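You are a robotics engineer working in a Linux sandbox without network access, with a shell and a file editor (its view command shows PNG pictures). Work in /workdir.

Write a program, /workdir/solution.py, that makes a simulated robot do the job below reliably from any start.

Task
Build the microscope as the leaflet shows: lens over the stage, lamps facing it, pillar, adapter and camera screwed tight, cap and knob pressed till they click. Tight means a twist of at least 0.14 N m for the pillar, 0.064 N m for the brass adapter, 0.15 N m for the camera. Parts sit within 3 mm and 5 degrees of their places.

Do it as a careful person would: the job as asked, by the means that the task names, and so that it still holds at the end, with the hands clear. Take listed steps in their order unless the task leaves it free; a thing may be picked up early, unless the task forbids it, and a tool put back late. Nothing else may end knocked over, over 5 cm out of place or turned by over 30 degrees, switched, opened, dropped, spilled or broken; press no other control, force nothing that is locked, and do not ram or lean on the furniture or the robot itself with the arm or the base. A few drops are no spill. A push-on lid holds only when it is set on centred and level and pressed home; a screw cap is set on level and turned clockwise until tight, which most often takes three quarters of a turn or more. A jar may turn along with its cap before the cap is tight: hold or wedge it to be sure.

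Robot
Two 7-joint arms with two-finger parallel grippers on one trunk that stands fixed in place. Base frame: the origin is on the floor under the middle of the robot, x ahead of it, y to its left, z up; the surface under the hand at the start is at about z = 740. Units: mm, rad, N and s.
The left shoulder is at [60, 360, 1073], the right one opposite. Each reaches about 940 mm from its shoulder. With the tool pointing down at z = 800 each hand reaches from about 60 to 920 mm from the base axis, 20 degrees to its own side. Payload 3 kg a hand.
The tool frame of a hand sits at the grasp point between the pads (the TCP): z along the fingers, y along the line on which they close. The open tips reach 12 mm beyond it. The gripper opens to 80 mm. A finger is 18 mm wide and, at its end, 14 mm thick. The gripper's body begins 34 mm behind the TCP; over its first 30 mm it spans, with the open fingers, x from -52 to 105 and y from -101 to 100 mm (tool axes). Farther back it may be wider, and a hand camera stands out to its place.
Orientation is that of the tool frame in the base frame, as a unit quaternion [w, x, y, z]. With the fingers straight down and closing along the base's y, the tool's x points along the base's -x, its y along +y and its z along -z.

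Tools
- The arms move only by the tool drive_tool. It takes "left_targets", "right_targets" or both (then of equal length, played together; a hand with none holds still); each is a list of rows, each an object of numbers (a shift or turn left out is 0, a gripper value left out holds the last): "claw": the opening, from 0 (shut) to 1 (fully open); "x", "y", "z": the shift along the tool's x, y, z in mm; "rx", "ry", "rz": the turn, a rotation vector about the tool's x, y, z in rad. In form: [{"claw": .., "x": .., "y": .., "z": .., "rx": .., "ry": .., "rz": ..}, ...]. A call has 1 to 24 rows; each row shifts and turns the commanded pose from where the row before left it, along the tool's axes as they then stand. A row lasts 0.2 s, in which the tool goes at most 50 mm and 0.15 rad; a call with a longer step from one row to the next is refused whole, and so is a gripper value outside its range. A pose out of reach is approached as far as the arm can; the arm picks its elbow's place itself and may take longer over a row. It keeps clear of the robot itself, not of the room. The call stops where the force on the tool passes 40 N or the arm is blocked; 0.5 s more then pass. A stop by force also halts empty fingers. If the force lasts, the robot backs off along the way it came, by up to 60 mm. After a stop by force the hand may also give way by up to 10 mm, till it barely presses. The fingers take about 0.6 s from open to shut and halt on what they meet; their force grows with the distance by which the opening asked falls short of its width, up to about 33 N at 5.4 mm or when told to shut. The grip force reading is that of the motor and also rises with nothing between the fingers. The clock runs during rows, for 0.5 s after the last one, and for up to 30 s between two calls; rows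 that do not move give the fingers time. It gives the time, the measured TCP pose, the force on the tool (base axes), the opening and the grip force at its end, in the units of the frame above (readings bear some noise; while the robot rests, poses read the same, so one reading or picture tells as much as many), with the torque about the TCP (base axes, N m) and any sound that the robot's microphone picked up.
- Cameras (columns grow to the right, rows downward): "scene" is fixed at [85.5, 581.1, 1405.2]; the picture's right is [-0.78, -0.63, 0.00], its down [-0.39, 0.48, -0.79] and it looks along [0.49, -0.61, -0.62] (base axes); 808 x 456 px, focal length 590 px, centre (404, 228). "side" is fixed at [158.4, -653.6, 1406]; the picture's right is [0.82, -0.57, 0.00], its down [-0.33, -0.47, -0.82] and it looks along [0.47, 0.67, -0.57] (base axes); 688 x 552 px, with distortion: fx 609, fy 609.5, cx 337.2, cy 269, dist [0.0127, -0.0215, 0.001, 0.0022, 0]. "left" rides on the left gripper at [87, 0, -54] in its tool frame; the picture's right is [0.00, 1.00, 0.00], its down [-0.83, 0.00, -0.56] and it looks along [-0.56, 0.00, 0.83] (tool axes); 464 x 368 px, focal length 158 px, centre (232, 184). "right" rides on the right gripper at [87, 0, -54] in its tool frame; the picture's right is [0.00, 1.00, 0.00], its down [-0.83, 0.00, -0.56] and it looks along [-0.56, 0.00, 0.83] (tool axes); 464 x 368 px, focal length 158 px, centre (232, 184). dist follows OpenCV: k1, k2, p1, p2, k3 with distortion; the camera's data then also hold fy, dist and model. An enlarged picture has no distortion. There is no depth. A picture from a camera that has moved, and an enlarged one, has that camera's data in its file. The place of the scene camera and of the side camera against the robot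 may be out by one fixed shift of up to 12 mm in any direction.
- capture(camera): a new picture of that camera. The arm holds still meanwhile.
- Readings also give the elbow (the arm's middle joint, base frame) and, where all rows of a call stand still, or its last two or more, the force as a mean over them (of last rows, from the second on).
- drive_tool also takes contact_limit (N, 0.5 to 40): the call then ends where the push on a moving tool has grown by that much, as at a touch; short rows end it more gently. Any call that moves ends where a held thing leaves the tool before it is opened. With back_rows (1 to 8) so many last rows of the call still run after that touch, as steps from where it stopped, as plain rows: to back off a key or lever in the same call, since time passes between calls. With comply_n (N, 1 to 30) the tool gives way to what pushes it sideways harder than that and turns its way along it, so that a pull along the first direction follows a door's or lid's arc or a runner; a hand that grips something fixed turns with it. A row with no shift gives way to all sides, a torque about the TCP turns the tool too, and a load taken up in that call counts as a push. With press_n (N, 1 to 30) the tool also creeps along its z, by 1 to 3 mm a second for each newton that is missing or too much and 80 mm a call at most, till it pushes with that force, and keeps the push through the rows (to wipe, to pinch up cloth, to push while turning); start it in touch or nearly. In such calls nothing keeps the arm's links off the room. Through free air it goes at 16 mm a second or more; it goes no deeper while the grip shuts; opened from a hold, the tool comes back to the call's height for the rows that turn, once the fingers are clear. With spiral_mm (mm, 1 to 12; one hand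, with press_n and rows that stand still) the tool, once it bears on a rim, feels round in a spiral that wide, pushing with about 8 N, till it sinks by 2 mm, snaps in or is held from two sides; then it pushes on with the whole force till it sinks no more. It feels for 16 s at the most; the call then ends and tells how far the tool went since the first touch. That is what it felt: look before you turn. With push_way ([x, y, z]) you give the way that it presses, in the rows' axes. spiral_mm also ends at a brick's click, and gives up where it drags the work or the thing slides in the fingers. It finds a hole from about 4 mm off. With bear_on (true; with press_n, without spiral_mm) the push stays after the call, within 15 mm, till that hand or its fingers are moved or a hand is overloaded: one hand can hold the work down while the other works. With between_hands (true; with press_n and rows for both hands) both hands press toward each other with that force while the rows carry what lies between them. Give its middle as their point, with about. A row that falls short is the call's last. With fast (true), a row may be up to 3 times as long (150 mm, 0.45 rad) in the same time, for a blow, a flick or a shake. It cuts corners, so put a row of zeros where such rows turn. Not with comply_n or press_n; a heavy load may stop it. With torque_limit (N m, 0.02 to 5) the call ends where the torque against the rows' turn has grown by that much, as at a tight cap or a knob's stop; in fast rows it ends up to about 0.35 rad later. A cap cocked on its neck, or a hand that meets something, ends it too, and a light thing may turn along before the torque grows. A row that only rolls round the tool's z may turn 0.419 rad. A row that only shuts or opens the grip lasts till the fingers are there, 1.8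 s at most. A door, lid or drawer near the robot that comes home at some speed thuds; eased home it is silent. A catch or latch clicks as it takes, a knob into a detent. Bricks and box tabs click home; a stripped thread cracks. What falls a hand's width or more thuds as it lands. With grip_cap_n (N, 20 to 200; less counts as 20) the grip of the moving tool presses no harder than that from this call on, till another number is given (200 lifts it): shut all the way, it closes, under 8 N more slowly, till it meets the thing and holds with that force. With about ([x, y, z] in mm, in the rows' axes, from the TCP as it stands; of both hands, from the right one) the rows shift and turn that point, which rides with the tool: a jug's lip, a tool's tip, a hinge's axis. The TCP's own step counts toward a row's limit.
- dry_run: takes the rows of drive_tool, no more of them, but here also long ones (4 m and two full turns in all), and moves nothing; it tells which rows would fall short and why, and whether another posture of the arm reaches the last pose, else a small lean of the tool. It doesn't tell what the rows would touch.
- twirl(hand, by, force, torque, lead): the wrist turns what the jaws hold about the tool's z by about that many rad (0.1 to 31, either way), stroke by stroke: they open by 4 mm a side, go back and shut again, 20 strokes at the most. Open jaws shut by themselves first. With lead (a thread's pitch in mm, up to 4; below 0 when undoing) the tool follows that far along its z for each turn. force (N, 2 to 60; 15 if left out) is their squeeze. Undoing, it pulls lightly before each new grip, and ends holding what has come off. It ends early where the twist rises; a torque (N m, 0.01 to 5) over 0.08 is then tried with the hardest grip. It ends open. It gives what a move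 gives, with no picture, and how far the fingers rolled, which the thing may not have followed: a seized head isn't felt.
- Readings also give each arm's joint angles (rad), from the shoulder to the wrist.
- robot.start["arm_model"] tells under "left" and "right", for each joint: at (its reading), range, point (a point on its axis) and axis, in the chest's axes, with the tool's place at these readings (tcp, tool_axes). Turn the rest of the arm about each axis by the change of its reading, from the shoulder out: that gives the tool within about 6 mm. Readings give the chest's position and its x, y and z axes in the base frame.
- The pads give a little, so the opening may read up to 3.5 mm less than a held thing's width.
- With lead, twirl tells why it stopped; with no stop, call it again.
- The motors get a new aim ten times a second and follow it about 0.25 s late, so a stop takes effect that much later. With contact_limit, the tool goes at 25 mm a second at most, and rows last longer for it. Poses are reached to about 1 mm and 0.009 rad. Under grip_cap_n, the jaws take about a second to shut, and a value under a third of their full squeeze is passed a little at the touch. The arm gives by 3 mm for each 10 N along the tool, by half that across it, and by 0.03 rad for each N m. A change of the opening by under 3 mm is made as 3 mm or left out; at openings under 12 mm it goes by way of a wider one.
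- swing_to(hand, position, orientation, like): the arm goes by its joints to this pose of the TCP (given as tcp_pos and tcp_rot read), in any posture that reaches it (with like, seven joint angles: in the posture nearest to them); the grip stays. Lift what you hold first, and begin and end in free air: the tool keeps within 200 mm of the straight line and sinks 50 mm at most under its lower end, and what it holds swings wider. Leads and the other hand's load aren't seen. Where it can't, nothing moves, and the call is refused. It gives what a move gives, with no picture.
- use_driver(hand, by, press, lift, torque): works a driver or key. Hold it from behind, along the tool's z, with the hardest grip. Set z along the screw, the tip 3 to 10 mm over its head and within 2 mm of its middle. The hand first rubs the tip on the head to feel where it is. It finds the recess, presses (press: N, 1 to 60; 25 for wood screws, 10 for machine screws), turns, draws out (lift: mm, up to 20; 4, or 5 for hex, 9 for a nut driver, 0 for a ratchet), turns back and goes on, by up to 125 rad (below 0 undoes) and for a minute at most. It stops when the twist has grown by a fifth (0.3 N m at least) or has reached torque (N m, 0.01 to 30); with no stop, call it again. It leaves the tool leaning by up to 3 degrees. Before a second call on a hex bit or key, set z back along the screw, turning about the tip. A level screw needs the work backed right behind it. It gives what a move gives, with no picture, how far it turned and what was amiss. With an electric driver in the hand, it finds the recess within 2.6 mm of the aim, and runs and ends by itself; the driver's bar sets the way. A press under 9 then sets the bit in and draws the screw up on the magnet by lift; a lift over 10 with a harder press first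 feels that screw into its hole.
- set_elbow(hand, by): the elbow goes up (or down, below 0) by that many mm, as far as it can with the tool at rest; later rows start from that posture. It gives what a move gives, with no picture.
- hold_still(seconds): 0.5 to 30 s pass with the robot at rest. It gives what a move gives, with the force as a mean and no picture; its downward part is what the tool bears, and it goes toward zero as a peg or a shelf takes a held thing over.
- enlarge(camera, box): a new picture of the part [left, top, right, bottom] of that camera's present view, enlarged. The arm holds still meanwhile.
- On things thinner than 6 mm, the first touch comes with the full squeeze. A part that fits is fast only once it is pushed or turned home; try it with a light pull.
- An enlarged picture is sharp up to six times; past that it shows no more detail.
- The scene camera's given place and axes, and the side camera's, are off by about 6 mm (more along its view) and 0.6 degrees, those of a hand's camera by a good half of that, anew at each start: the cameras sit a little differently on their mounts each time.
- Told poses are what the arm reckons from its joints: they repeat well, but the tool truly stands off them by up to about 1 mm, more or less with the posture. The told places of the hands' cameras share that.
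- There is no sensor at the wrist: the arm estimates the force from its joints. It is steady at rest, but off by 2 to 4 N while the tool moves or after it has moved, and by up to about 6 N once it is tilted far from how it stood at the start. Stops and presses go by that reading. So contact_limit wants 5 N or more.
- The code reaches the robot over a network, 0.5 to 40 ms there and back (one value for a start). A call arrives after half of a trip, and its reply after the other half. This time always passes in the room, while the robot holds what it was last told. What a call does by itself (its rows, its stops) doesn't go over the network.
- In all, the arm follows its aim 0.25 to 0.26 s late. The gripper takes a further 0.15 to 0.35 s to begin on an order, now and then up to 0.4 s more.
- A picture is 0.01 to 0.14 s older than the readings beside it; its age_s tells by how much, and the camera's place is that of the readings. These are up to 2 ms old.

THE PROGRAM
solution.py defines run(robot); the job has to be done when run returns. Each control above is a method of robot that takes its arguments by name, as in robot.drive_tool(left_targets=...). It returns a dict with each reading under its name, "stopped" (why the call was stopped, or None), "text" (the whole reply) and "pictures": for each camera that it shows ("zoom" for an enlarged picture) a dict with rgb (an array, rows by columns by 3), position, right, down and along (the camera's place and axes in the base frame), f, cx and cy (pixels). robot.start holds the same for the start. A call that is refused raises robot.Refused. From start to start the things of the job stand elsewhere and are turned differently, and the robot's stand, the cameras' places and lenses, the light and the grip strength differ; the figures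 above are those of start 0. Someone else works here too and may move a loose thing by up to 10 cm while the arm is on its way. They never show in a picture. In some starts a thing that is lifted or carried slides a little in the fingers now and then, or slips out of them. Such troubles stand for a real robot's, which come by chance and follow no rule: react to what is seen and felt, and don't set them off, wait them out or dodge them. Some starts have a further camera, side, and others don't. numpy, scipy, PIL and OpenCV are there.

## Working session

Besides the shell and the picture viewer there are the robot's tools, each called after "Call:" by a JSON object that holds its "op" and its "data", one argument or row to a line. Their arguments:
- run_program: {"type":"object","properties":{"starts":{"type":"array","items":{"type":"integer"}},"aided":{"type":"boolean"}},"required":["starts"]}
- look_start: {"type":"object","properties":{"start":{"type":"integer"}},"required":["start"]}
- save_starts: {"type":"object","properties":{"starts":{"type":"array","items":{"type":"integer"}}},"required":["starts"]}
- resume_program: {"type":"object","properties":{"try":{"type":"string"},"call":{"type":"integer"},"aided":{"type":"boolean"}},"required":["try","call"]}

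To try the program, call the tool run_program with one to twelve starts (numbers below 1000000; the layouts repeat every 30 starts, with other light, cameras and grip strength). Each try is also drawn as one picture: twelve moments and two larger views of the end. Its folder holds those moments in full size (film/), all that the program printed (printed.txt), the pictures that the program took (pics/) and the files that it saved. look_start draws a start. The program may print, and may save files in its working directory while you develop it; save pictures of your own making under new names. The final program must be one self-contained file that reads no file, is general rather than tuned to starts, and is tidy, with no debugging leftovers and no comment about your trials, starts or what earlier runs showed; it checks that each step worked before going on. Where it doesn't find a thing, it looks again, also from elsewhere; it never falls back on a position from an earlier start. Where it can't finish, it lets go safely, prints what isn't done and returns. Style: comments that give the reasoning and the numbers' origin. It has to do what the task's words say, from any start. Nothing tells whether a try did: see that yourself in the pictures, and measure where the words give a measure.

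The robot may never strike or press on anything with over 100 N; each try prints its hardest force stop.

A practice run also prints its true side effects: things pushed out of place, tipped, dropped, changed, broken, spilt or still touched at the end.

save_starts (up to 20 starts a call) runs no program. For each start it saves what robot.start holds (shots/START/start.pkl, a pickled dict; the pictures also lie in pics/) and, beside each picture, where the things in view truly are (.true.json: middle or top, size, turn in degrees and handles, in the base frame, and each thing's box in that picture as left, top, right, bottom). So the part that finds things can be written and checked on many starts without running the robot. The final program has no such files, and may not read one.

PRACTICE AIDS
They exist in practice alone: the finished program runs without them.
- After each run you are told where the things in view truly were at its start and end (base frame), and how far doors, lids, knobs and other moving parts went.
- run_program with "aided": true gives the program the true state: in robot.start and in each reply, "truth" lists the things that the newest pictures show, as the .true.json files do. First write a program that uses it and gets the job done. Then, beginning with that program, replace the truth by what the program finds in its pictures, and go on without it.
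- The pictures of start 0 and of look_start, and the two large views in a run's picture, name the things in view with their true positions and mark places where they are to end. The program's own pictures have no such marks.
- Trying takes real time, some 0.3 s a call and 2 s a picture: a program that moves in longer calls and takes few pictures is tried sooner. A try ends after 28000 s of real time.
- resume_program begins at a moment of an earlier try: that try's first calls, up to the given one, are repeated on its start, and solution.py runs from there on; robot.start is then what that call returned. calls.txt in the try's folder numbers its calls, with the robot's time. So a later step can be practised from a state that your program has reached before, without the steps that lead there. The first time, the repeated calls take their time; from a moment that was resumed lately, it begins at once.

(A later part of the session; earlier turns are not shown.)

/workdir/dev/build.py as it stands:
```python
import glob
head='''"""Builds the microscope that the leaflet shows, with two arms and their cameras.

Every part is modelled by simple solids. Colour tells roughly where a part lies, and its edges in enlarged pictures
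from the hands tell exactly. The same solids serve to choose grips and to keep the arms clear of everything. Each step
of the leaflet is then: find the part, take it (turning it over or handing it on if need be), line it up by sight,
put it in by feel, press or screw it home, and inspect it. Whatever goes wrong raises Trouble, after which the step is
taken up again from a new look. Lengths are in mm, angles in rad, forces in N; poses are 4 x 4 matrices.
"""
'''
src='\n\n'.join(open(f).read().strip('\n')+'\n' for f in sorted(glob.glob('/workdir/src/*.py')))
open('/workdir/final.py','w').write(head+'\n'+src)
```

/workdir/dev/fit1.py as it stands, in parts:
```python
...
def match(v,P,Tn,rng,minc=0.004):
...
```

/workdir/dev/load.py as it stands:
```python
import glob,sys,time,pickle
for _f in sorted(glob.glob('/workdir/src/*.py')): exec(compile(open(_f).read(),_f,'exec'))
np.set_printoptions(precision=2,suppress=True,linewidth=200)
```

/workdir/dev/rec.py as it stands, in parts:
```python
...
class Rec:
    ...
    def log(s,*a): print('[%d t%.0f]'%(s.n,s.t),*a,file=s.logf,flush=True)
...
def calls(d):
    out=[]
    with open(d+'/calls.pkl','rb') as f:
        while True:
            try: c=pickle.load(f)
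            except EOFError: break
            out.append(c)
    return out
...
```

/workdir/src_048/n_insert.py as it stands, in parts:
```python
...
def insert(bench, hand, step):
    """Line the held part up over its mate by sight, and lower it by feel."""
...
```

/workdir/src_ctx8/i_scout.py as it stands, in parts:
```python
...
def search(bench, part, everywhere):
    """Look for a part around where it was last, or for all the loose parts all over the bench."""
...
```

```bash
cd /workdir; cat dev/rel.py
```

```text
"""relative yaws of the threads in an aided run: python3 dev/rel.py 036_start138"""
import sys,ast,re
for run in sys.argv[1:]:
    d='/workdir/runs/'+run; rows=[(int(l.split(' ',1)[0]),ast.literal_eval(l.split(' ',1)[1])) for l in open(d+'/truth.txt')]
    marks=[(int(re.match(r'\[(\d+)',l).group(1)),l) for l in open(d+'/log.txt') if re.search(r'\] (screw|centre_lens|   push|Trouble)',l)]
    w=lambda a:(a+180)%360-180
    for a,b,key in(('pillar','microscope foot','pillar'),('brass adapter','zoom lens','adapter'),('camera','brass adapter','camera')):
        n0=[n for n,l in marks if 'screw' in l and key in l][0]; out=[]; last=None
        ev=sorted([(n,0,t) for n,t in rows if n>=n0-5 and a in t and b in t]+[(n,1,l) for n,l in marks if n>=n0],key=lambda e:e[:2])
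        for n,k,t in ev:
            if k: out.append('P' if 'push' in t else 'C' if 'centre' in t else 'T' if 'Trouble' in t else 'S'); continue
            r=w(t[a]-t[b])
            if last is None or r!=last: out.append('%d'%r)
            last=r
        print(run[-8:],key,' '.join(out))
```

```bash
cd /workdir; cat dev/cl.py; ls runs/048_start270 | head -20; ls runs | tail -30 | tr '\n' ' '; cat dev/wrap.py | head -90
```

```text
"""python3 dev/cl.py RUN first last : the calls in brief"""
import sys,glob,re; sys.path.insert(0,'/workdir/dev')
from rec import *
from scipy.spatial.transform import Rotation as R_
d=glob.glob('/workdir/runs/*'+sys.argv[1])[-1]; n=0; np.set_printoptions(precision=1,suppress=True,linewidth=200)
for name,a,r in calls(d)[1:]:
    if 'refused' in r: continue
    n+=1
    if int(sys.argv[2])<=n<=int(sys.argv[3]) and name not in('enlarge',):
        s=a.get('hand') or ('right' if 'right_targets' in a else 'left'); rows=a.get(s+'_targets',[])
        tot={k:round(sum(x.get(k,0) for x in rows),2) for k in('x','y','z','rz','claw')}; tot={k:v for k,v in tot.items() if abs(v)>.04}
        m=R_.from_quat(np.roll(r[s+'_tcp_rot'],-1)).as_matrix()
        print(n,name[:5],s[0],len(rows),' '.join('%s%g'%kv for kv in tot.items()),*['%s=%s'%(k[:5],v) for k,v in a.items() if k in('contact_limit','torque_limit','press_n')],'|',np.array(r[s+'_tcp_pos']),'yaw%.0f'%np.degrees(np.arctan2(m[1,1],m[0,1])),'ax',np.degrees(m[:2,2]),'F',np.array(r.get(s+'_mean force',r[s+'_wrist_force'])).round(),'T%.2f'%r[s+'_wrist_torque'][2],'w%.1f'%r[s+'_width'],(r['stopped'] or '')[11:14],(r['stopped'] or '').split(':')[-1][:32])
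calls.pkl
calls.txt
film
film.png
log.txt
pics
printed.txt
solution.py
state_0096.pkl
state_0136.pkl
state_0268.pkl
state_0312.pkl
state_0357.pkl
state_0374.pkl
state_0601.pkl
state_0648.pkl
state_0702.pkl
state_0748.pkl
state_0802.pkl
state_1068.pkl
046_start243 046_start245 046_start246 046_start249 046_start250 046_start252 047_start240 047_start244 047_start247 047_start248 047_start258 047_start261 047_start262 047_start264 047_start267 047_start268 047_start269 047_start298 048_start251 048_start253 048_start254 048_start255 048_start256 048_start257 048_start259 048_start260 048_start263 048_start266 048_start270 048_start300 """development wrapper: logs and records a run of the program in src"""
import sys; sys.path.insert(0,'/workdir/dev')
exec(open('/workdir/dev/load.py').read())
from rec import Rec
import traceback
_run=run; G=globals(); S={}
def desc(k): t=k.at@k.grip.tool; return '%s tilt%d z%.0f lean%.0f yaw%.0f o%.0f c%.1f'%(k.hand.side[0],k.grip.tilt,k.grip.tool[2,3],np.degrees(angle_between(t[:3,2],-Z)),np.degrees(heading(t[:3,1]))-90,k.opening-k.grip.width,k.cost)
def show(a):
    if isinstance(a,Dock): return desc(a)
    if isinstance(a,Step): a=a.part
    if isinstance(a,Thing): return a.name+(' None' if a.pose is None else ' %s t%.0f'%(a.middle.round(1),np.degrees(angle_between(a.pose[:3,2],Z))))
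    if isinstance(a,Hand): return a.side[0]
    if isinstance(a,(bool,int,float,np.bool_,np.floating)): return '%.2f'%a
    return ''
def traced(name,after=False):
    f=G[name]
    def g(*a,**k):
        if not after: S['R'].log(name,*filter(None,map(show,a)))
        r=f(*a,**k)
        if after: S['R'].log(name,*filter(None,map(show,a)),'->',show(r))
        return r
    G[name]=g
for n in 'take put_down hand_over insert screw regrip search_bench search_around lay_aside centre_lens drag make_room survey'.split():
    if n in G: traced(n)
for n in 'locate lower'.split(): traced(n,True)
def delta(a,b,m):
    return '%s %s'%((apply(b,m.middle)-apply(a,m.middle)).round(1),np.degrees(turn_vector(b[:3,:3]@a[:3,:3].T)).round(1))
def moved(name,pick):
    f=G[name]
    def g(*a,**k):
        t=pick(a); p=t.pose; r=f(*a,**k); S['R'].log('   ~',name,t.name,delta(p,t.pose,t.model),'%.2f'%S.get('share',0)); return r
    G[name]=g
_fit=fit_edges
def fit_edges(*a,**k):
    r=_fit(*a,**k); S['share']=r[0]; return r
_ms=measure_swing
def measure_swing(B,h):
    _ms(B,h); S['R'].log('   ~ swing %.1f mm'%(swing_of(B)*90))
_bf=Bench.best_fit
def best_fit(*a,**k):
    S['share']=r=_bf(*a,**k); return r
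Bench.best_fit=best_fit
_push=push
def push(hand,axis,force):
    _push(hand,axis,force); S['R'].log('   push',hand.read('mean force').round(),hand.pose[:3,3].round(1))
moved('glance',lambda a:a[2]); moved('sight_rider',lambda a:a[2]); moved('check_hold',lambda a:a[1].held)
_refit=Bench.refit
def refit(B,t,v,**k):
    p=t.pose; _refit(B,t,v,**k); S['R'].log('   ~ refit',t.name,delta(p,t.pose,t.model),'%.2f'%S.get('share',0))
Bench.refit=refit
_order=Hand._order
def order(s,control,aim,**k):
    try: return _order(s,control,aim,**k)
    finally:
        st=s.rig.reading.get('stopped'); heard=re.search(r'heard:[^\n|]*',s.rig.reading.get('text',''))
        if st or heard or 'press_n' in k: S['R'].log('   !',s.side[0],s.pose[:3,3].round(1),'F',s.read('wrist_force').round(),'w%.1f'%s.width,(st or '')[:70],heard.group(0) if heard else '')
Hand._order=order
_build=build_in
def build_in(bench,step,attempt):
    S['bench']=bench
    pickle.dump(state(bench),open('state_%04d.pkl'%S['R'].n,'wb')); S['R'].log('=====',step.part.name,'cpu%.0f'%(time.process_time()-S['R'].cpu)); _build(bench,step,attempt)
def state(B):
    return dict(things=[(t.name,t.pose,t.margin,t.astray,t in B.fixed) for t in B.fixed[:4]+B.parts],hands=[(h.mount,h.cast,h.lens,{k:v for k,v in h.wide.items()}) for h in B.rig.hands],arm=B.rig.reading['arm_model'],order=[B.parts.index(s.part) for s in S['steps']],fast=[(s.fast,s.turned) for s in S['steps']])
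def restore(B,st):
    for t,(n,p,m,a,f) in zip(B.fixed[:4]+B.parts,st['things']):
        t.pose,t.margin,t.astray=p,m,a
        if f and t not in B.fixed: B.fixed.append(t)
    for h,(m,c,l,w) in zip(B.rig.hands,st['hands']): h.mount,h.cast,h.lens,h.wide=m,c,l,w
_steps=leaflet_steps
def leaflet_steps(B):
    S['steps']=_steps(B); return list(S['steps'])
def run(robot):
    R=S['R']=Rec(robot); G['print']=R.log
    try: _run(R)
    except Exception: R.log(traceback.format_exc())
    R.log('end cpu%.0f'%(time.process_time()-R.cpu))

def resume(robot,folder,n,upto=None):
    """go on from a saved state"""
    import types
    st=pickle.load(open('/workdir/runs/%s/state_%04d.pkl'%(folder,n),'rb'))
    with open('/workdir/runs/%s/calls.pkl'%folder,'rb') as h: first=pickle.load(h)[2]
    start={**first,**robot.start}; start['arm_model']=first['arm_model']
    from rec import pics
    start['pictures']=pics(first)['pictures']
    class P:
        Refused=robot.Refused
        def __getattr__(s,k): return getattr(robot,k)
    p=P(); p.start=start
    R=S['R']=Rec(p); G['print']=R.log
```

```bash
cd /workdir; cat > dev/turns.py <<'E'
"""total hand rotation while screwing: python3 dev/turns.py 048"""
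import sys,glob,re; sys.path.insert(0,'/workdir/dev')
from rec import *
from scipy.spatial.transform import Rotation as R_
for d in sorted(glob.glob('/workdir/runs/%s_start*'%sys.argv[1])):
    C=[c for c in calls(d)[1:] if 'refused' not in c[2]]
    marks=[(int(re.match(r'\[(\d+)',l).group(1)),l) for l in open(d+'/log.txt') if re.search(r'\] (screw|=====)',l)]+[(10**6,'=====')]
    out={}
    for (n0,l),(n1,_) in zip(marks,marks[1:]):
        if 'screw' not in l: continue
        key=l.split()[4]; s='left' if l.split()[3]=='l' else 'right'
        yaw=lambda r:(lambda m:np.degrees(np.arctan2(m[1,1],m[0,1])))(R_.from_quat(np.roll(r[s+'_tcp_rot'],-1)).as_matrix())
        o=out.setdefault(key,[]); o.append('|')
        for i in range(n0,min(n1,len(C))):
            name,a,r=C[i]
            if 'torque_limit' in a:
                dd=(yaw(C[i-1][2])-yaw(r)+30)%360-30
                if r['stopped']: o.append('%.0f%s'%(dd,'*' if 'torque' in r['stopped'] else 'F'))
                elif o and isinstance(o[-1],float): o[-1]+=dd
                else: o.append(float(dd))
    print(d[-3:],' '.join(k[:3]+' '+' '.join('%.0f'%x if isinstance(x,float) else x for x in v) for k,v in out.items() if len(sys.argv)<3 or k[:3] in sys.argv[2:]))
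E
python3 dev/turns.py 048 pil; python3 dev/turns.py 047 pil;  python3 dev/turns.py 048 bra; python3 dev/turns.py 048 cam
```

```text
251 pil | 1389 52* 19* 4* 26 7* 17*
253 pil | 630 69* 740 16* 24* 39 4* 39 18* 3*
254 pil | 1351 88* 10* 4* 7* 9* 10*
255 pil | 1349 75* 17* 2* 15* 1* 9*
256 pil | 1439 7* 2* 5* 9* 7*
257 pil | 64* 116 67* 1102 88* 5* 7* 8* 39 4* 17*
259 pil | 1348 89* 4* 7* 5* 8* 8*
260 pil | 1439 5* 12* 4* 6* 7*
263 pil | 360 20* 1060 4* 13* 7* 15* 1*
266 pil | 1411 25* 3* 8* 10* 5* 11*
270 pil | 1440 9* 7* 10* 6* 9*
300 pil | 1350 89* 0* 6* 7* 3* 7*
240 
244 pil | 987 16* 344 89* 15* 2* 5* 12* 24*
247 pil | 180 30* 508 14* 256 44* 405 12* 18* 47* 9* 7*
248 pil | 989 21* 339 80* 13* 5* 6* 10* 7*
258 pil | | 1349 82* 18* 3* 7* 13* 3*
261 pil | 991 43* 316 87* 8* 6* 5* 6* 12*
262 pil | 1350 84* 6* 14* 3* 6* 11*
264 pil | 1437 7* 7* 6* 7* 9*
267 pil | | 80 20* 1170 168* 3* 3* 5* 3* 7*
268 pil | 90 44* 136 44* 1124 4* 11* 5* 4* 35*
269 pil | 1438 38* 7* 13*
298 pil | 450 9* 81 11* 30* 768 11* 28* 45* 8* 6* 8* 8*
251 
253 
254 
255 
256 
257 
259 
260 
263 
266 
270 
300 
251 cam | 1079 73F 8* 30*
253 cam | 1162 6* 10*
254 cam | 1077 46F 7* 15*
255 cam | 1078 24* 65 4* 4*
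256 cam | 1168 20* 1*
257 cam | 179 36* 143 12* 797 28* 5F 17*
259 cam | 1166 15* 2*
260 cam | 1163 6* 2*
263 cam | 812 90* 271 13* 19*
266 cam | 1170 1* 11*
270 cam | 1167 16* 4*
300 cam | 1166 12* 3*
```

```bash
cd /workdir; python3 dev/turns.py 048 ada; python3 dev/build.py; wc final.py; sed -n 1,520p final.py
```

```text
251 ada | 180 35* 324 19* 520 72* 9* 8F 40 5* 15*
253 ada | 1078 19* 71 16* 1*
254 ada | 1179 5* 5*
255 ada | 1167 23* 1*
256 ada | 1177 6* 2*
257 ada | 1078 67* 1* 1*
259 ada | 1168 5* 6F 9*
260 ada | 1168 4* 2*
263 ada | 1169 10F 3* 10*
266 ada | 1168 18* 2*
270 ada | 1169 1* 5*
300 ada | 1177 16* 14F 14*
  2599  17632 136512 final.py
"""Builds the microscope that the leaflet shows, with two arms and their cameras.

Every part is modelled by simple solids. Colour tells roughly where a part lies, and its edges in enlarged pictures
from the hands tell exactly. The same solids serve to choose grips and to keep the arms clear of everything. Each step
of the leaflet is then: find the part, take it (turning it over or handing it on if need be), line it up by sight,
put it in by feel, press or screw it home, and inspect it. Whatever goes wrong raises Trouble, after which the step is
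taken up again from a new look. Lengths are in mm, angles in rad, forces in N; poses are 4 x 4 matrices.
"""

import contextlib
import functools
import heapq
import itertools
import math
import re

import cv2
import numpy as np
from scipy.spatial.transform import Rotation

# ----------------------------------------------------------------------------
# Geometry. Poses are 4 x 4 matrices; lengths are mm, angles rad unless named.
# ----------------------------------------------------------------------------

X, Y, Z = np.eye(3)
DEG = math.pi / 180


def unit(v):
    v = np.asarray(v, float)
    return v / np.maximum(np.linalg.norm(v, axis=-1, keepdims=True), 1e-12)


def turn(vector):
    """Rotation matrix of a rotation vector."""
    return cv2.Rodrigues(np.asarray(vector, float))[0]


def turn_vector(matrix):
    return Rotation.from_matrix(matrix).as_rotvec()


def pose(position=(0, 0, 0), rotation=None):
    out = np.eye(4)
    out[:3, 3] = position
    if rotation is not None:
        out[:3, :3] = rotation
    return out


def inverse(t):
    return pose(-t[:3, :3].T @ t[:3, 3], t[:3, :3].T)


def apply(t, points):
    return np.asarray(points, float) @ t[:3, :3].T + t[:3, 3]


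def shifted(t, shift):
    """The pose moved by a vector given in the base's axes."""
    return pose(t[:3, 3] + shift, t[:3, :3])


def angle_between(a, b):
    return math.acos(float(np.clip(unit(a) @ unit(b), -1, 1)))


def shortest_turn(a, b):
    """The least rotation that takes direction a to direction b."""
    axis = np.cross(a, b)
    if np.linalg.norm(axis) < 1e-9:
        axis = np.cross(a, X if abs(unit(a)[0]) < 0.9 else Y)
    return turn(unit(axis) * angle_between(a, b))


def wrap(angle, period=2 * math.pi):
    return (angle + period / 2) % period - period / 2


def heading(v):
    return math.atan2(v[1], v[0])


def pose_gap(a, b):
    """Distance and angle between two poses."""
    return (float(np.linalg.norm(a[:3, 3] - b[:3, 3])),
            float(np.linalg.norm(turn_vector(a[:3, :3].T @ b[:3, :3]))))


# ----------------------------------------------------------------------------
# Solids. One description of each part serves the picture search (coloured
# surface points), the fine fit (edges) and the clearance checks (distance).
# ----------------------------------------------------------------------------

SKIN = 0.25  # solids are shrunk by this for sight lines, so that they don't hide their own edges
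HOUSING = 20.0  # sight lines end this far from the camera, outside its own housing


def slab(origin, ray, low, high):
    """Stretch of each ray (0 at the origin, 1 at its end) between two parallel planes."""
    ray = np.where(np.abs(ray) < 1e-9, 1e-9, ray)
    a, b = (low - origin) / ray, (high - origin) / ray
    return np.minimum(a, b), np.maximum(a, b)


def greatest(v):
    """Of the three coordinates; many times faster than max along so short an axis."""
    return np.maximum(np.maximum(v[..., 0], v[..., 1]), v[..., 2])


def circle(count):
    a = (np.arange(count) + 0.5) * 2 * math.pi / count
    return np.stack([np.cos(a), np.sin(a), 0 * a], 1)


def midpoints(low, high, step):
    count = max(1, round((high - low) / step))
    return low + (np.arange(count) + 0.5) * (high - low) / count


def ticks(low, high, step):
    return np.linspace(low, high, math.ceil((high - low) / step) + 1)


def edge_rows(point, tangent, normal_a, normal_b, fillet):
    """Edge samples as rows: point, tangent, the two faces' normals, fillet radius.

    Of a rounded edge the fillet's centre line is kept, from which the outline
    follows for any direction of view.
    """
    point, tangent, normal_a, normal_b = np.broadcast_arrays(point, tangent, normal_a, normal_b)
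    return np.column_stack([point - fillet * (normal_a + normal_b), tangent, normal_a, normal_b,
                            np.full(len(point), float(fillet))])


class Cylinder:
    """A cylinder along its frame's z; with a bore, a tube."""

    def __init__(self, diameter, z0, z1, colour, bore=0.0, fillet=0.0, frame=None):
        self.r, self.z0, self.z1, self.bore = diameter / 2, z0, z1, bore / 2
        self.colour, self.fillet = colour, fillet
        self.frame = np.eye(4) if frame is None else frame
        self.back = inverse(self.frame)

    def edges(self, eye, step):
        rows = []
        for radius, side, fillet in ((self.r, 1, self.fillet), (self.bore, -1, 0.0)):
            if radius:
                out = circle(max(16, round(2 * math.pi * round(radius) / step)))
                for z, face in ((self.z0, -Z), (self.z1, Z)):
                    rows.append(edge_rows(out * radius + z * Z, np.cross(Z, out), side * out, face, fillet))
        reach = math.hypot(eye[0], eye[1])
        if reach > self.r * 1.05:
            z = midpoints(0, 1, step / max(1, round(self.z1 - self.z0)))
            z = self.z0 + self.fillet + z * (self.z1 - self.z0 - 2 * self.fillet)
            for side in (1, -1):
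                a = heading(eye) + side * math.acos(self.r / reach)
                out = np.array([math.cos(a), math.sin(a), 0])
                lean = 0.01 * unit([eye[0], eye[1], 0])
                rows.append(edge_rows(out * self.r + z[:, None] * Z, Z, out + lean, out - lean, 0.0))
        return np.vstack(rows)

    def entry(self, origin, ray):
        """Where along each ray (0 to 1) it enters the solid; infinite where it doesn't."""
        t0, t1 = slab(origin[:, 2], ray[:, 2], self.z0 + SKIN, self.z1 - SKIN)
        o, d = origin[:, :2], ray[:, :2]
        a = np.maximum((d * d).sum(1), 1e-9)
        b = (o * d).sum(1) / a
        radius = self.r - SKIN - 0.3 * self.fillet
        root = b * b - ((o * o).sum(1) - radius ** 2) / a
        half = np.sqrt(np.maximum(root, 0))
        t0 = np.maximum(np.maximum(t0, -b - half), 0)
        t1 = np.minimum(np.minimum(t1, -b + half), 1)
        hit = (root > 0) & (t1 > t0)
        if self.bore:
            widest = np.maximum(np.linalg.norm(o + t0[:, None] * d, axis=1),
                                np.linalg.norm(o + t1[:, None] * d, axis=1))
            hit &= widest > self.bore + SKIN
        return np.where(hit, t0, np.inf)

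    def distance(self, p):
        radial = np.hypot(p[..., 0], p[..., 1])
        a = np.maximum(radial - self.r, self.bore - radial) if self.bore else radial - self.r
        b = np.maximum(self.z0 - p[..., 2], p[..., 2] - self.z1)
        return np.hypot(np.maximum(a, 0), np.maximum(b, 0)) + np.minimum(np.maximum(a, b), 0)

    def surface(self, step):
        """Patches as (points, normals, area of each, colour)."""
        out = circle(max(8, round(2 * math.pi * self.r / step)))
        z = midpoints(self.z0, self.z1, step)
        side = (out[None] * self.r + z[:, None, None] * Z).reshape(-1, 3)
        patches = [(side, np.tile(out, (len(z), 1)),
                    2 * math.pi * self.r * (self.z1 - self.z0) / len(side), self.colour)]
        ring = np.vstack([circle(max(4, round(2 * math.pi * r / step))) * r
                          for r in midpoints(self.bore, self.r, step)])
        area = math.pi * (self.r ** 2 - self.bore ** 2) / len(ring)
        for z, face in ((self.z0, -Z), (self.z1, Z)):
            patches.append((ring + z * Z, np.tile(face, (len(ring), 1)), area, self.colour))
        return patches

    def shell(self, step):
        """Points on the surface, the rims among them."""
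        out = circle(max(8, round(2 * math.pi * self.r / step)))
        return (out[None] * self.r + ticks(self.z0, self.z1, step)[:, None, None] * Z).reshape(-1, 3)


class Box:
    """A box given by its spans; with a hole, a square tube along z."""

    def __init__(self, xs, ys, zs, colour, fillet=0.0, hole=0.0, corner=0.0, frame=None):
        spans = np.array([xs, ys, zs], float)
        self.half = (spans[:, 1] - spans[:, 0]) / 2
        self.colour, self.fillet, self.hole, self.corner = colour, fillet, hole / 2, corner
        self.frame = (np.eye(4) if frame is None else frame) @ pose(spans.mean(1))
        self.back = inverse(self.frame)

    def edges(self, eye, step):
        rows, axes = [], np.eye(3)
        for k in range(3):
            if k == 2 and self.corner:
                continue
            i, j = (k + 1) % 3, (k + 2) % 3
            length = self.half[k] - max(self.fillet, self.corner)
            along = midpoints(-1, 1, step / max(1, round(length)))[:, None] * length * axes[k]
            for a in (axes[i], -axes[i]):
                for b in (axes[j], -axes[j]):
                    rows.append(edge_rows(along + (a + b) * self.half, axes[k], a, b, self.fillet))
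        if self.hole:
            for out in (X, Y, -X, -Y):
                along = midpoints(-0.8, 0.8, 0.4)[:, None] * self.hole * np.cross(Z, out)
                rows.append(edge_rows(along + out * self.hole + self.half[2] * Z, np.cross(Z, out), -out, Z, 0.0))
        return np.vstack(rows)

    def entry(self, origin, ray):
        half = self.half - SKIN - 0.3 * self.fillet
        t0, t1 = slab(origin.T, ray.T, -half[:, None], half[:, None])
        t0, t1 = functools.reduce(np.maximum, t0, 0.0), functools.reduce(np.minimum, t1, 1.0)
        return np.where(t1 > t0, t0, np.inf)

    def distance(self, p):
        d = np.abs(p) - self.half
        outside = np.maximum(d, 0)
        return np.sqrt(np.einsum("...i,...i", outside, outside)) + np.minimum(greatest(d), 0)

    def surface(self, step):
        patches, axes = [], np.eye(3)
        for k in range(3):
            i, j = (k + 1) % 3, (k + 2) % 3
            grid = (midpoints(-self.half[i], self.half[i], step)[:, None, None] * axes[i]
                    + midpoints(-self.half[j], self.half[j], step)[None, :, None] * axes[j]).reshape(-1, 3)
            area = 4 * self.half[i] * self.half[j] / len(grid)
            for face in (axes[k], -axes[k]):
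                patches.append((grid + face * self.half, np.tile(face, (len(grid), 1)), area, self.colour))
        return patches

    def shell(self, step):
        """Points on the surface, the edges and corners among them."""
        grid = np.stack(np.meshgrid(*[ticks(-h, h, step) for h in self.half]), -1).reshape(-1, 3)
        return grid[self.distance(grid) > -1e-6]


class Model:
    """A rigid body made of solids. Marks are circles (centre, diameter) on its top or, at z = 0, its underside."""

    def __init__(self, solids, marks=(), round_=False, alike=()):
        self.solids, self.marks, self.round = solids, marks, round_
        self.alike = [np.eye(3), *alike]  # turns about its middle after which it looks the same
        size = max(float(np.ptp(s.shell(100.0), axis=0).max()) for s in solids)
        self.shell = np.vstack([apply(s.frame, s.shell(max(6.0, size / 25))) for s in solids])
        self.low, self.high = self.shell.min(0), self.shell.max(0)
        self.middle = (self.low + self.high) / 2
        self.radius = float(np.linalg.norm(self.shell - self.middle, axis=1).max())

    def distance(self, points):
        return np.min([s.distance(apply(s.back, points)) for s in self.solids], axis=0)

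    def hides(self, points, eye):
        return np.isfinite(self.entries(points, eye - points - HOUSING * unit(eye - points))).any(0)

    def entries(self, origins, rays):
        return np.array([s.entry(apply(s.back, origins), rays @ s.frame[:3, :3]) for s in self.solids])

    def twist(self, a, b):
        """The angle between two attitudes, as far as it shows."""
        if self.round:
            return min(angle_between(a[:, 2], b @ same[:, 2]) for same in self.alike)
        return math.acos(min(1.0, max(np.trace(a.T @ b @ same) - 1 for same in self.alike) / 2 + 1e-9))

    def alike_poses(self, a, b, shift=2.0, angle=0.1):
        return (np.linalg.norm(apply(a, self.middle) - apply(b, self.middle)) < shift
                and self.twist(a[:3, :3], b[:3, :3]) < angle)

    def changed(self, at, change):
        """The pose after three shifts and three turns about the middle, in the base's axes."""
        middle = apply(at, self.middle)
        return pose(middle + change[:3], turn(change[3:6])) @ shifted(at, -middle)

    def samples(self):
        """Some 200 patches of the outer surface: points, normals, areas and colours."""
        step = math.sqrt(sum(len(p) * a for s in self.solids for p, _, a, _ in s.surface(self.radius)) / 220)
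        patches = [(apply(s.frame, p), n @ s.frame[:3, :3].T, np.full(len(p), a), np.full(len(p), c))
                   for s in self.solids for p, n, a, c in s.surface(step)]
        columns = [np.concatenate(column) for column in zip(*patches)]
        outer = self.distance(columns[0] + 0.3 * columns[1]) > 0.1
        return [column[outer] for column in columns]

    def edges(self, eye, step):
        """Edge samples for an eye: points, tangents, which of them show, and which are outline."""
        rows = []
        for s in self.solids:
            e = s.edges(apply(s.back, eye), step)
            e[:, :12] = (e[:, :12].reshape(-1, 3) @ s.frame[:3, :3].T).reshape(-1, 12)
            e[:, :3] += s.frame[:3, 3]
            rows.append(e)
        for centre, diameter in self.marks:
            out = circle(max(12, round(math.pi * round(diameter) / step)))
            face = Z if centre[2] else -Z
            rows.append(edge_rows(out * diameter / 2 + centre, np.cross(Z, out), face, face, 0.0))
        e = np.vstack(rows)
        point, tangent, a, b, fillet = e[:, :3], e[:, 3:6], e[:, 6:9], e[:, 9:12], e[:, 12]
        sight = unit(eye - point)
        faces_a, faces_b = (a * sight).sum(1) > 0, (b * sight).sum(1) > 0
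        outline = faces_a != faces_b
        across = unit(np.cross(tangent, sight))
        across *= np.sign((across * (a + b)).sum(1))[:, None]
        point = point + fillet[:, None] * np.where(outline[:, None], across, unit(a + b))
        # Inside the outline a rounded edge is only a soft shade and can't be measured.
        shows = (outline | (faces_a & (fillet < 0.7))) & ~self.hides(point, eye)
        return point, tangent, shows, outline


class Thing:
    """A model at a pose in the base frame; the pose is None while it is not known."""

    def __init__(self, name, model, at=None, margin=0.0):
        self.name, self.model, self.pose, self.margin = name, model, at, margin
        self.astray = False  # it is known not to be at that pose any more
        self.likely = []     # poses off the ground into which it may have dropped

    @property
    def middle(self):
        return apply(self.pose, self.model.middle)

    def distance(self, points, horizon):
        """Distance of each point less the thing's margin; exact only up to the horizon."""
        local = apply(inverse(self.pose), points)
        out = greatest(np.maximum(self.model.low - local, local - self.model.high))
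        near = out < horizon
        if near.any():
            out[near] = self.model.distance(local[near])
        return out - self.margin


def overlap(a, b):
    """How deep two things reach into each other."""
    return max(-p.distance(apply(q.pose, q.model.shell), 0).min() - p.margin for p, q in ((a, b), (b, a)))


def hidden(points, eye, things):
    """Which points are out of the eye's sight behind any of the things."""
    out = np.zeros(len(points), bool)
    ray = points - eye
    for thing in things:
        share = np.clip(ray @ (thing.middle - eye) / (ray * ray).sum(1), 0, 1)
        near = ~out & (np.linalg.norm(eye + share[:, None] * ray - thing.middle, axis=1) < thing.model.radius + 1)
        if near.any():
            back = inverse(thing.pose)
            out[near] = thing.model.hides(apply(back, points[near]), apply(back, eye))
    return out


# ----------------------------------------------------------------------------
# The kit, the bench and the hand. Sizes were measured in enlarged pictures from
# the hand cameras. A part's origin is the middle of its underside, z its axis
# as it is built in. The foot's origin is the middle of the stage on its top
# face, with x toward the pillar.
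# ----------------------------------------------------------------------------

# LIGHT is white, grey and bare metal alike; MIXED is print and clutter of any colour.
BLACK, LIGHT, RED, GOLD, BLUE, BOARD, MAT, MIXED = range(8)

BOARD_TOP, TABLE_TOP = -16.0, -24.0  # in the foot's frame
PILLAR_X, SOCKET_Y, SHAFT = 90.0, 60.0, (-48.5, 54.0)
PILLAR_PEG = (113.0, 130.0, BOARD_TOP)  # where the board has a peg to stand the pillar on
RING_TOP = 15.5  # of the focus arm's big ring, on which the lens hangs by its collar

FOOT = Model(
    [Box((-67, 123), (-75, 75), (-16, 0), LIGHT, fillet=1.0, corner=10),
     Cylinder(37.7, 0, 4, BLACK, fillet=0.5, frame=pose((PILLAR_X, 0, 0))),
     Cylinder(10, 3, 15.6, LIGHT, fillet=0.8, frame=pose((PILLAR_X, 0, 0))),
     Cylinder(5.9, 0, 11, LIGHT, fillet=1.0, frame=pose((*SHAFT, 0)))]
    + [Box((-11, 11), (y - 11, y + 11), (0, 15), BLACK, fillet=0.4, hole=10.8) for y in (SOCKET_Y, -SOCKET_Y)],
    marks=[((0, 0, 0.01), 59)])
# The work board with the disc's pedestal, its lettering, the sleeve's peg, the knob's pin and two lamp holders.
WORK_BOARD = Model(
    [Box((-137, 163), (-310, 310), (TABLE_TOP, BOARD_TOP), BOARD),
     Cylinder(40, BOARD_TOP, BOARD_TOP + 8, BOARD, frame=pose((-87, 140, 0))),
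     Box((-129, -110), (-88, 88), (TABLE_TOP, BOARD_TOP + 0.05), MIXED),
     Cylinder(25, BOARD_TOP, BOARD_TOP + 11, BOARD, frame=pose((113, 215, 0))),
     Cylinder(7, BOARD_TOP, BOARD_TOP + 10, BOARD, frame=pose((-100, 240, 0)))]
    + [Box((-98, -76), (y - 11, y + 11), (BOARD_TOP, BOARD_TOP + 15), BOARD) for y in (-135, -215)])
# The table with the grey underlay and, to the right, the leads, plugs and phones that have nothing to do with the job.
TABLE = Model(
    [Box((-180, 480), (-1100, 428), (-60, TABLE_TOP), MAT),
     Box((-152, 226), (-230, 168), (-60, TABLE_TOP + 0.05), MIXED),
     Box((68, 262), (-1100, -352), (-60, TABLE_TOP + 4), MIXED),
     Box((222, 262), (-1100, -361), (-60, TABLE_TOP + 8), MIXED),
     Box((305, 480), (-1100, -345), (-60, TABLE_TOP + 70), MIXED)])
# An A3 sheet that leans back; its origin is the middle of its lower edge.
LEAN = pose((0, 0, 4), turn(Y * 29 * DEG))
LEAFLET = Model([Box((0, 1.5), (-210, 210), (0, 297), MIXED, frame=LEAN)])
# What the searches for the foot and the leaflet match: each with the ground around it.
FOOT_ON_BOARD = Model(FOOT.solids + WORK_BOARD.solids[:1])
LEAFLET_ON_MAT = Model([Box((0, 1), (-210, 210), (0, 45), LIGHT, frame=LEAN), Box((-22, 0), (-210, 210), (-1, 0), MAT),
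                        Box((-22, 20), (-250, -215), (-1, 0), MAT), Box((-22, 20), (215, 250), (-1, 0), MAT)])

DISC = Model([Cylinder(58, 0, 11, BLACK, fillet=0.8)], [((0, 0, 11), 50), ((0, 0, 11), 28)], round_=True)
KNOB = Model([Cylinder(21.7, 0, 16.8, BLACK, fillet=0.8), Cylinder(16, 16.6, 17, LIGHT)],
             [((0, 0, 0), 6.5)], round_=True)
PILLAR = Model([Cylinder(25, 0, 170, LIGHT, fillet=1.0), Cylinder(16, 169, 178, LIGHT, fillet=1.0)], round_=True)
SLEEVE = Model([Cylinder(36, 0, 70, BLACK, bore=25.9, fillet=0.5)], round_=True, alike=[turn(X * math.pi)])
CAP = Model([Cylinder(30, 0, 14, RED, fillet=1.6)], [((0, 0, 0), 16.4)], round_=True)
LENS = Model([Cylinder(39.8, 0, 55, BLACK, fillet=0.8), Cylinder(50, 55, 67, LIGHT, fillet=0.6),
              Cylinder(25, 67, 73, LIGHT), Cylinder(20, 72.7, 73.1, BLACK)], round_=True)
ADAPTER = Model([Cylinder(34, 0, 30, GOLD, fillet=0.8), Cylinder(25, 30, 36, GOLD)],
                [((0, 0, 36), 18), ((0, 0, 0), 25.5)], round_=True)
CAMERA = Model([Box((-22, 22), (-22, 22), (10, 46), BLUE, fillet=2.5), Cylinder(34, 0, 10, BLACK, fillet=0.5)],
               alike=[turn(Z * k * 90 * DEG) for k in (1, 2, 3)])
# The lamp's head looks along its x and down.
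LAMP = Model([Box((-8.75, 8.75), (-8.75, 8.75), (13.5, 61), BLACK, fillet=1.5),
              Box((-4.9, 4.9), (-4.9, 4.9), (0, 13.5), LIGHT),
              Cylinder(17, -19, 0, LIGHT, fillet=0.3, frame=pose((19.6, 0, 42.3), turn(Y * 124.6 * DEG)))])
# The focus arm's origin is under its collar; the big ring lies toward -x.
FOCUS_ARM = Model([Cylinder(42, 0, 33.5, LIGHT, bore=26, fillet=0.6),
                   Cylinder(56, 0, RING_TOP, LIGHT, bore=41, fillet=0.6, frame=pose((-PILLAR_X, 0, 0))),
                   Box((-47.5, -15), (-13, 13), (0, 30), LIGHT, fillet=1.5),
                   Box((-67, -40), (-13, 13), (0, 14), LIGHT, fillet=0.5),
                   Cylinder(21.5, -26, 26, BLACK, fillet=0.6, frame=pose((-36, 0, 16), turn(X * 90 * DEG)))])

OPTICS = (LENS, ADAPTER, CAMERA)  # screwed together, these stand loose in the focus arm's ring

FULL_OPENING = 80.0
TIP = 12.0  # how far the fingers reach beyond the TCP
EYE = np.array([87.0, 0.0, -54.0])  # the hand camera in the tool frame


@functools.lru_cache(maxsize=None)
def hand_shape(opening):
    """The hand in the tool frame: its model, and points on it, each with the room that it wants around it.

    The pads are known exactly and have to go close to things; the farther back a piece, the rougher its shape.
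    """
    def fingers(xs, inner, outer, zs):
        return [Box(xs, sorted((side * (opening / 2 + inner), side * (opening / 2 + outer))), zs, LIGHT)
                for side in (1, -1)]

    stalk = pose((30, 0, -95), turn(Y * 65 * DEG))
    pieces = [(fingers((-9, 9), 0, 14, (-7, TIP)), 4.5, 0.0),
              (fingers((-10, 10), 1, 18, (-22, -7)) + fingers((-10.5, 10.5), 3, 21, (-34, -22)), 8, 0.5),
              ([Box((-18, 18), (-102, 102), (-112, -34), LIGHT), Box((-52, -18), (-16, 16), (-82, -45), LIGHT),
                Box((75, 112), (-12, 12), (-83, -50), BLACK), Cylinder(18, 0, 56, BLACK, frame=stalk)], 13, 3.0),
              ([Cylinder(62, -112, -92, LIGHT), Cylinder(90, -295, -107, LIGHT),
                Box((-35, 35), (-92, 0), (-158, -112), LIGHT), Box((-12, 12), (0, 105), (-127, -112), LIGHT)], 20, 6.0)]
    shells = [(apply(s.frame, s.shell(step)), room) for solids, step, room in pieces for s in solids]
    return (Model([s for solids, _, _ in pieces for s in solids]), np.vstack([p for p, _ in shells]),
            np.concatenate([np.full(len(p), room) for p, room in shells]))


def tool_axes(yaw, tilt=0.0):
    """Fingers down. At yaw 0 they close along y with the camera on the robot's side; tilt lowers the camera."""
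    return turn(Z * yaw) @ np.diag([-1.0, 1.0, -1.0]) @ turn(-Y * tilt)


# ----------------------------------------------------------------------------
# Pictures
# ----------------------------------------------------------------------------

# The materials as Gaussians in log(red / green), log(blue / green) and log(brightness against the white foot):
# colour, mean, spread. Glossy black and bare metal mirror the blue board, and the board has deep shadows.
MATERIALS = [
    (BOARD, (-0.56, 0.40, -0.38), (0.05, 0.035, 0.22)), (MAT, (-0.48, -0.16, -0.65), (0.06, 0.045, 0.3)),
    (BOARD, (-0.53, 0.40, -0.95), (0.08, 0.055, 0.3)),
    (BLACK, (-0.04, 0.06, -1.50), (0.06, 0.06, 0.33)), (BLACK, (-0.20, 0.15, -1.70), (0.12, 0.12, 0.28)),
    (LIGHT, (-0.01, 0.02, -0.25), (0.045, 0.05, 0.3)), (LIGHT, (-0.20, 0.16, -0.35), (0.11, 0.1, 0.22)),
    (BLUE, (-0.70, 0.73, -0.55), (0.22, 0.11, 0.35)), (BLUE, (-0.42, 0.55, -0.45), (0.08, 0.08, 0.3)),
    (RED, (1.05, -0.05, -0.40), (0.25, 0.12, 0.45)), (RED, (0.60, 0.12, -0.90), (0.25, 0.13, 0.4)),
    (GOLD, (0.12, -1.08, -0.60), (0.2, 0.25, 0.6))]


def camera_pose(picture):
    axes = np.column_stack([picture["right"], picture["down"], picture["along"]])
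    return pose(picture["position"], Rotation.from_matrix(axes).as_matrix())


class View:
    """A hand camera's picture, with the arms as they stood when it was taken."""

    def __init__(self, picture, hand):
        self.hand, self.told, self.rgb = hand, camera_pose(picture), picture["rgb"]
        self.f, self.centre = picture["f"], np.array([picture["cx"], picture["cy"]]) - 0.5
        self.size = np.array(self.rgb.shape[1::-1])
        self.arms = hand.body() + hand.other.body()
        self.smooth = cv2.GaussianBlur(self.rgb.astype(np.float32), (0, 0), 0.9)
        self.layers = {}

    @property
    def pose(self):
        return self.told @ self.hand.mount

    @property
    def eye(self):
        return self.pose[:3, 3]

    def project(self, points):
        """Pixels and depths."""
        local = apply(inverse(self.pose), points)
        depth = np.maximum(local[..., 2:], 1.0)
        return self.centre + self.f * local[..., :2] / depth, depth[..., 0]
```

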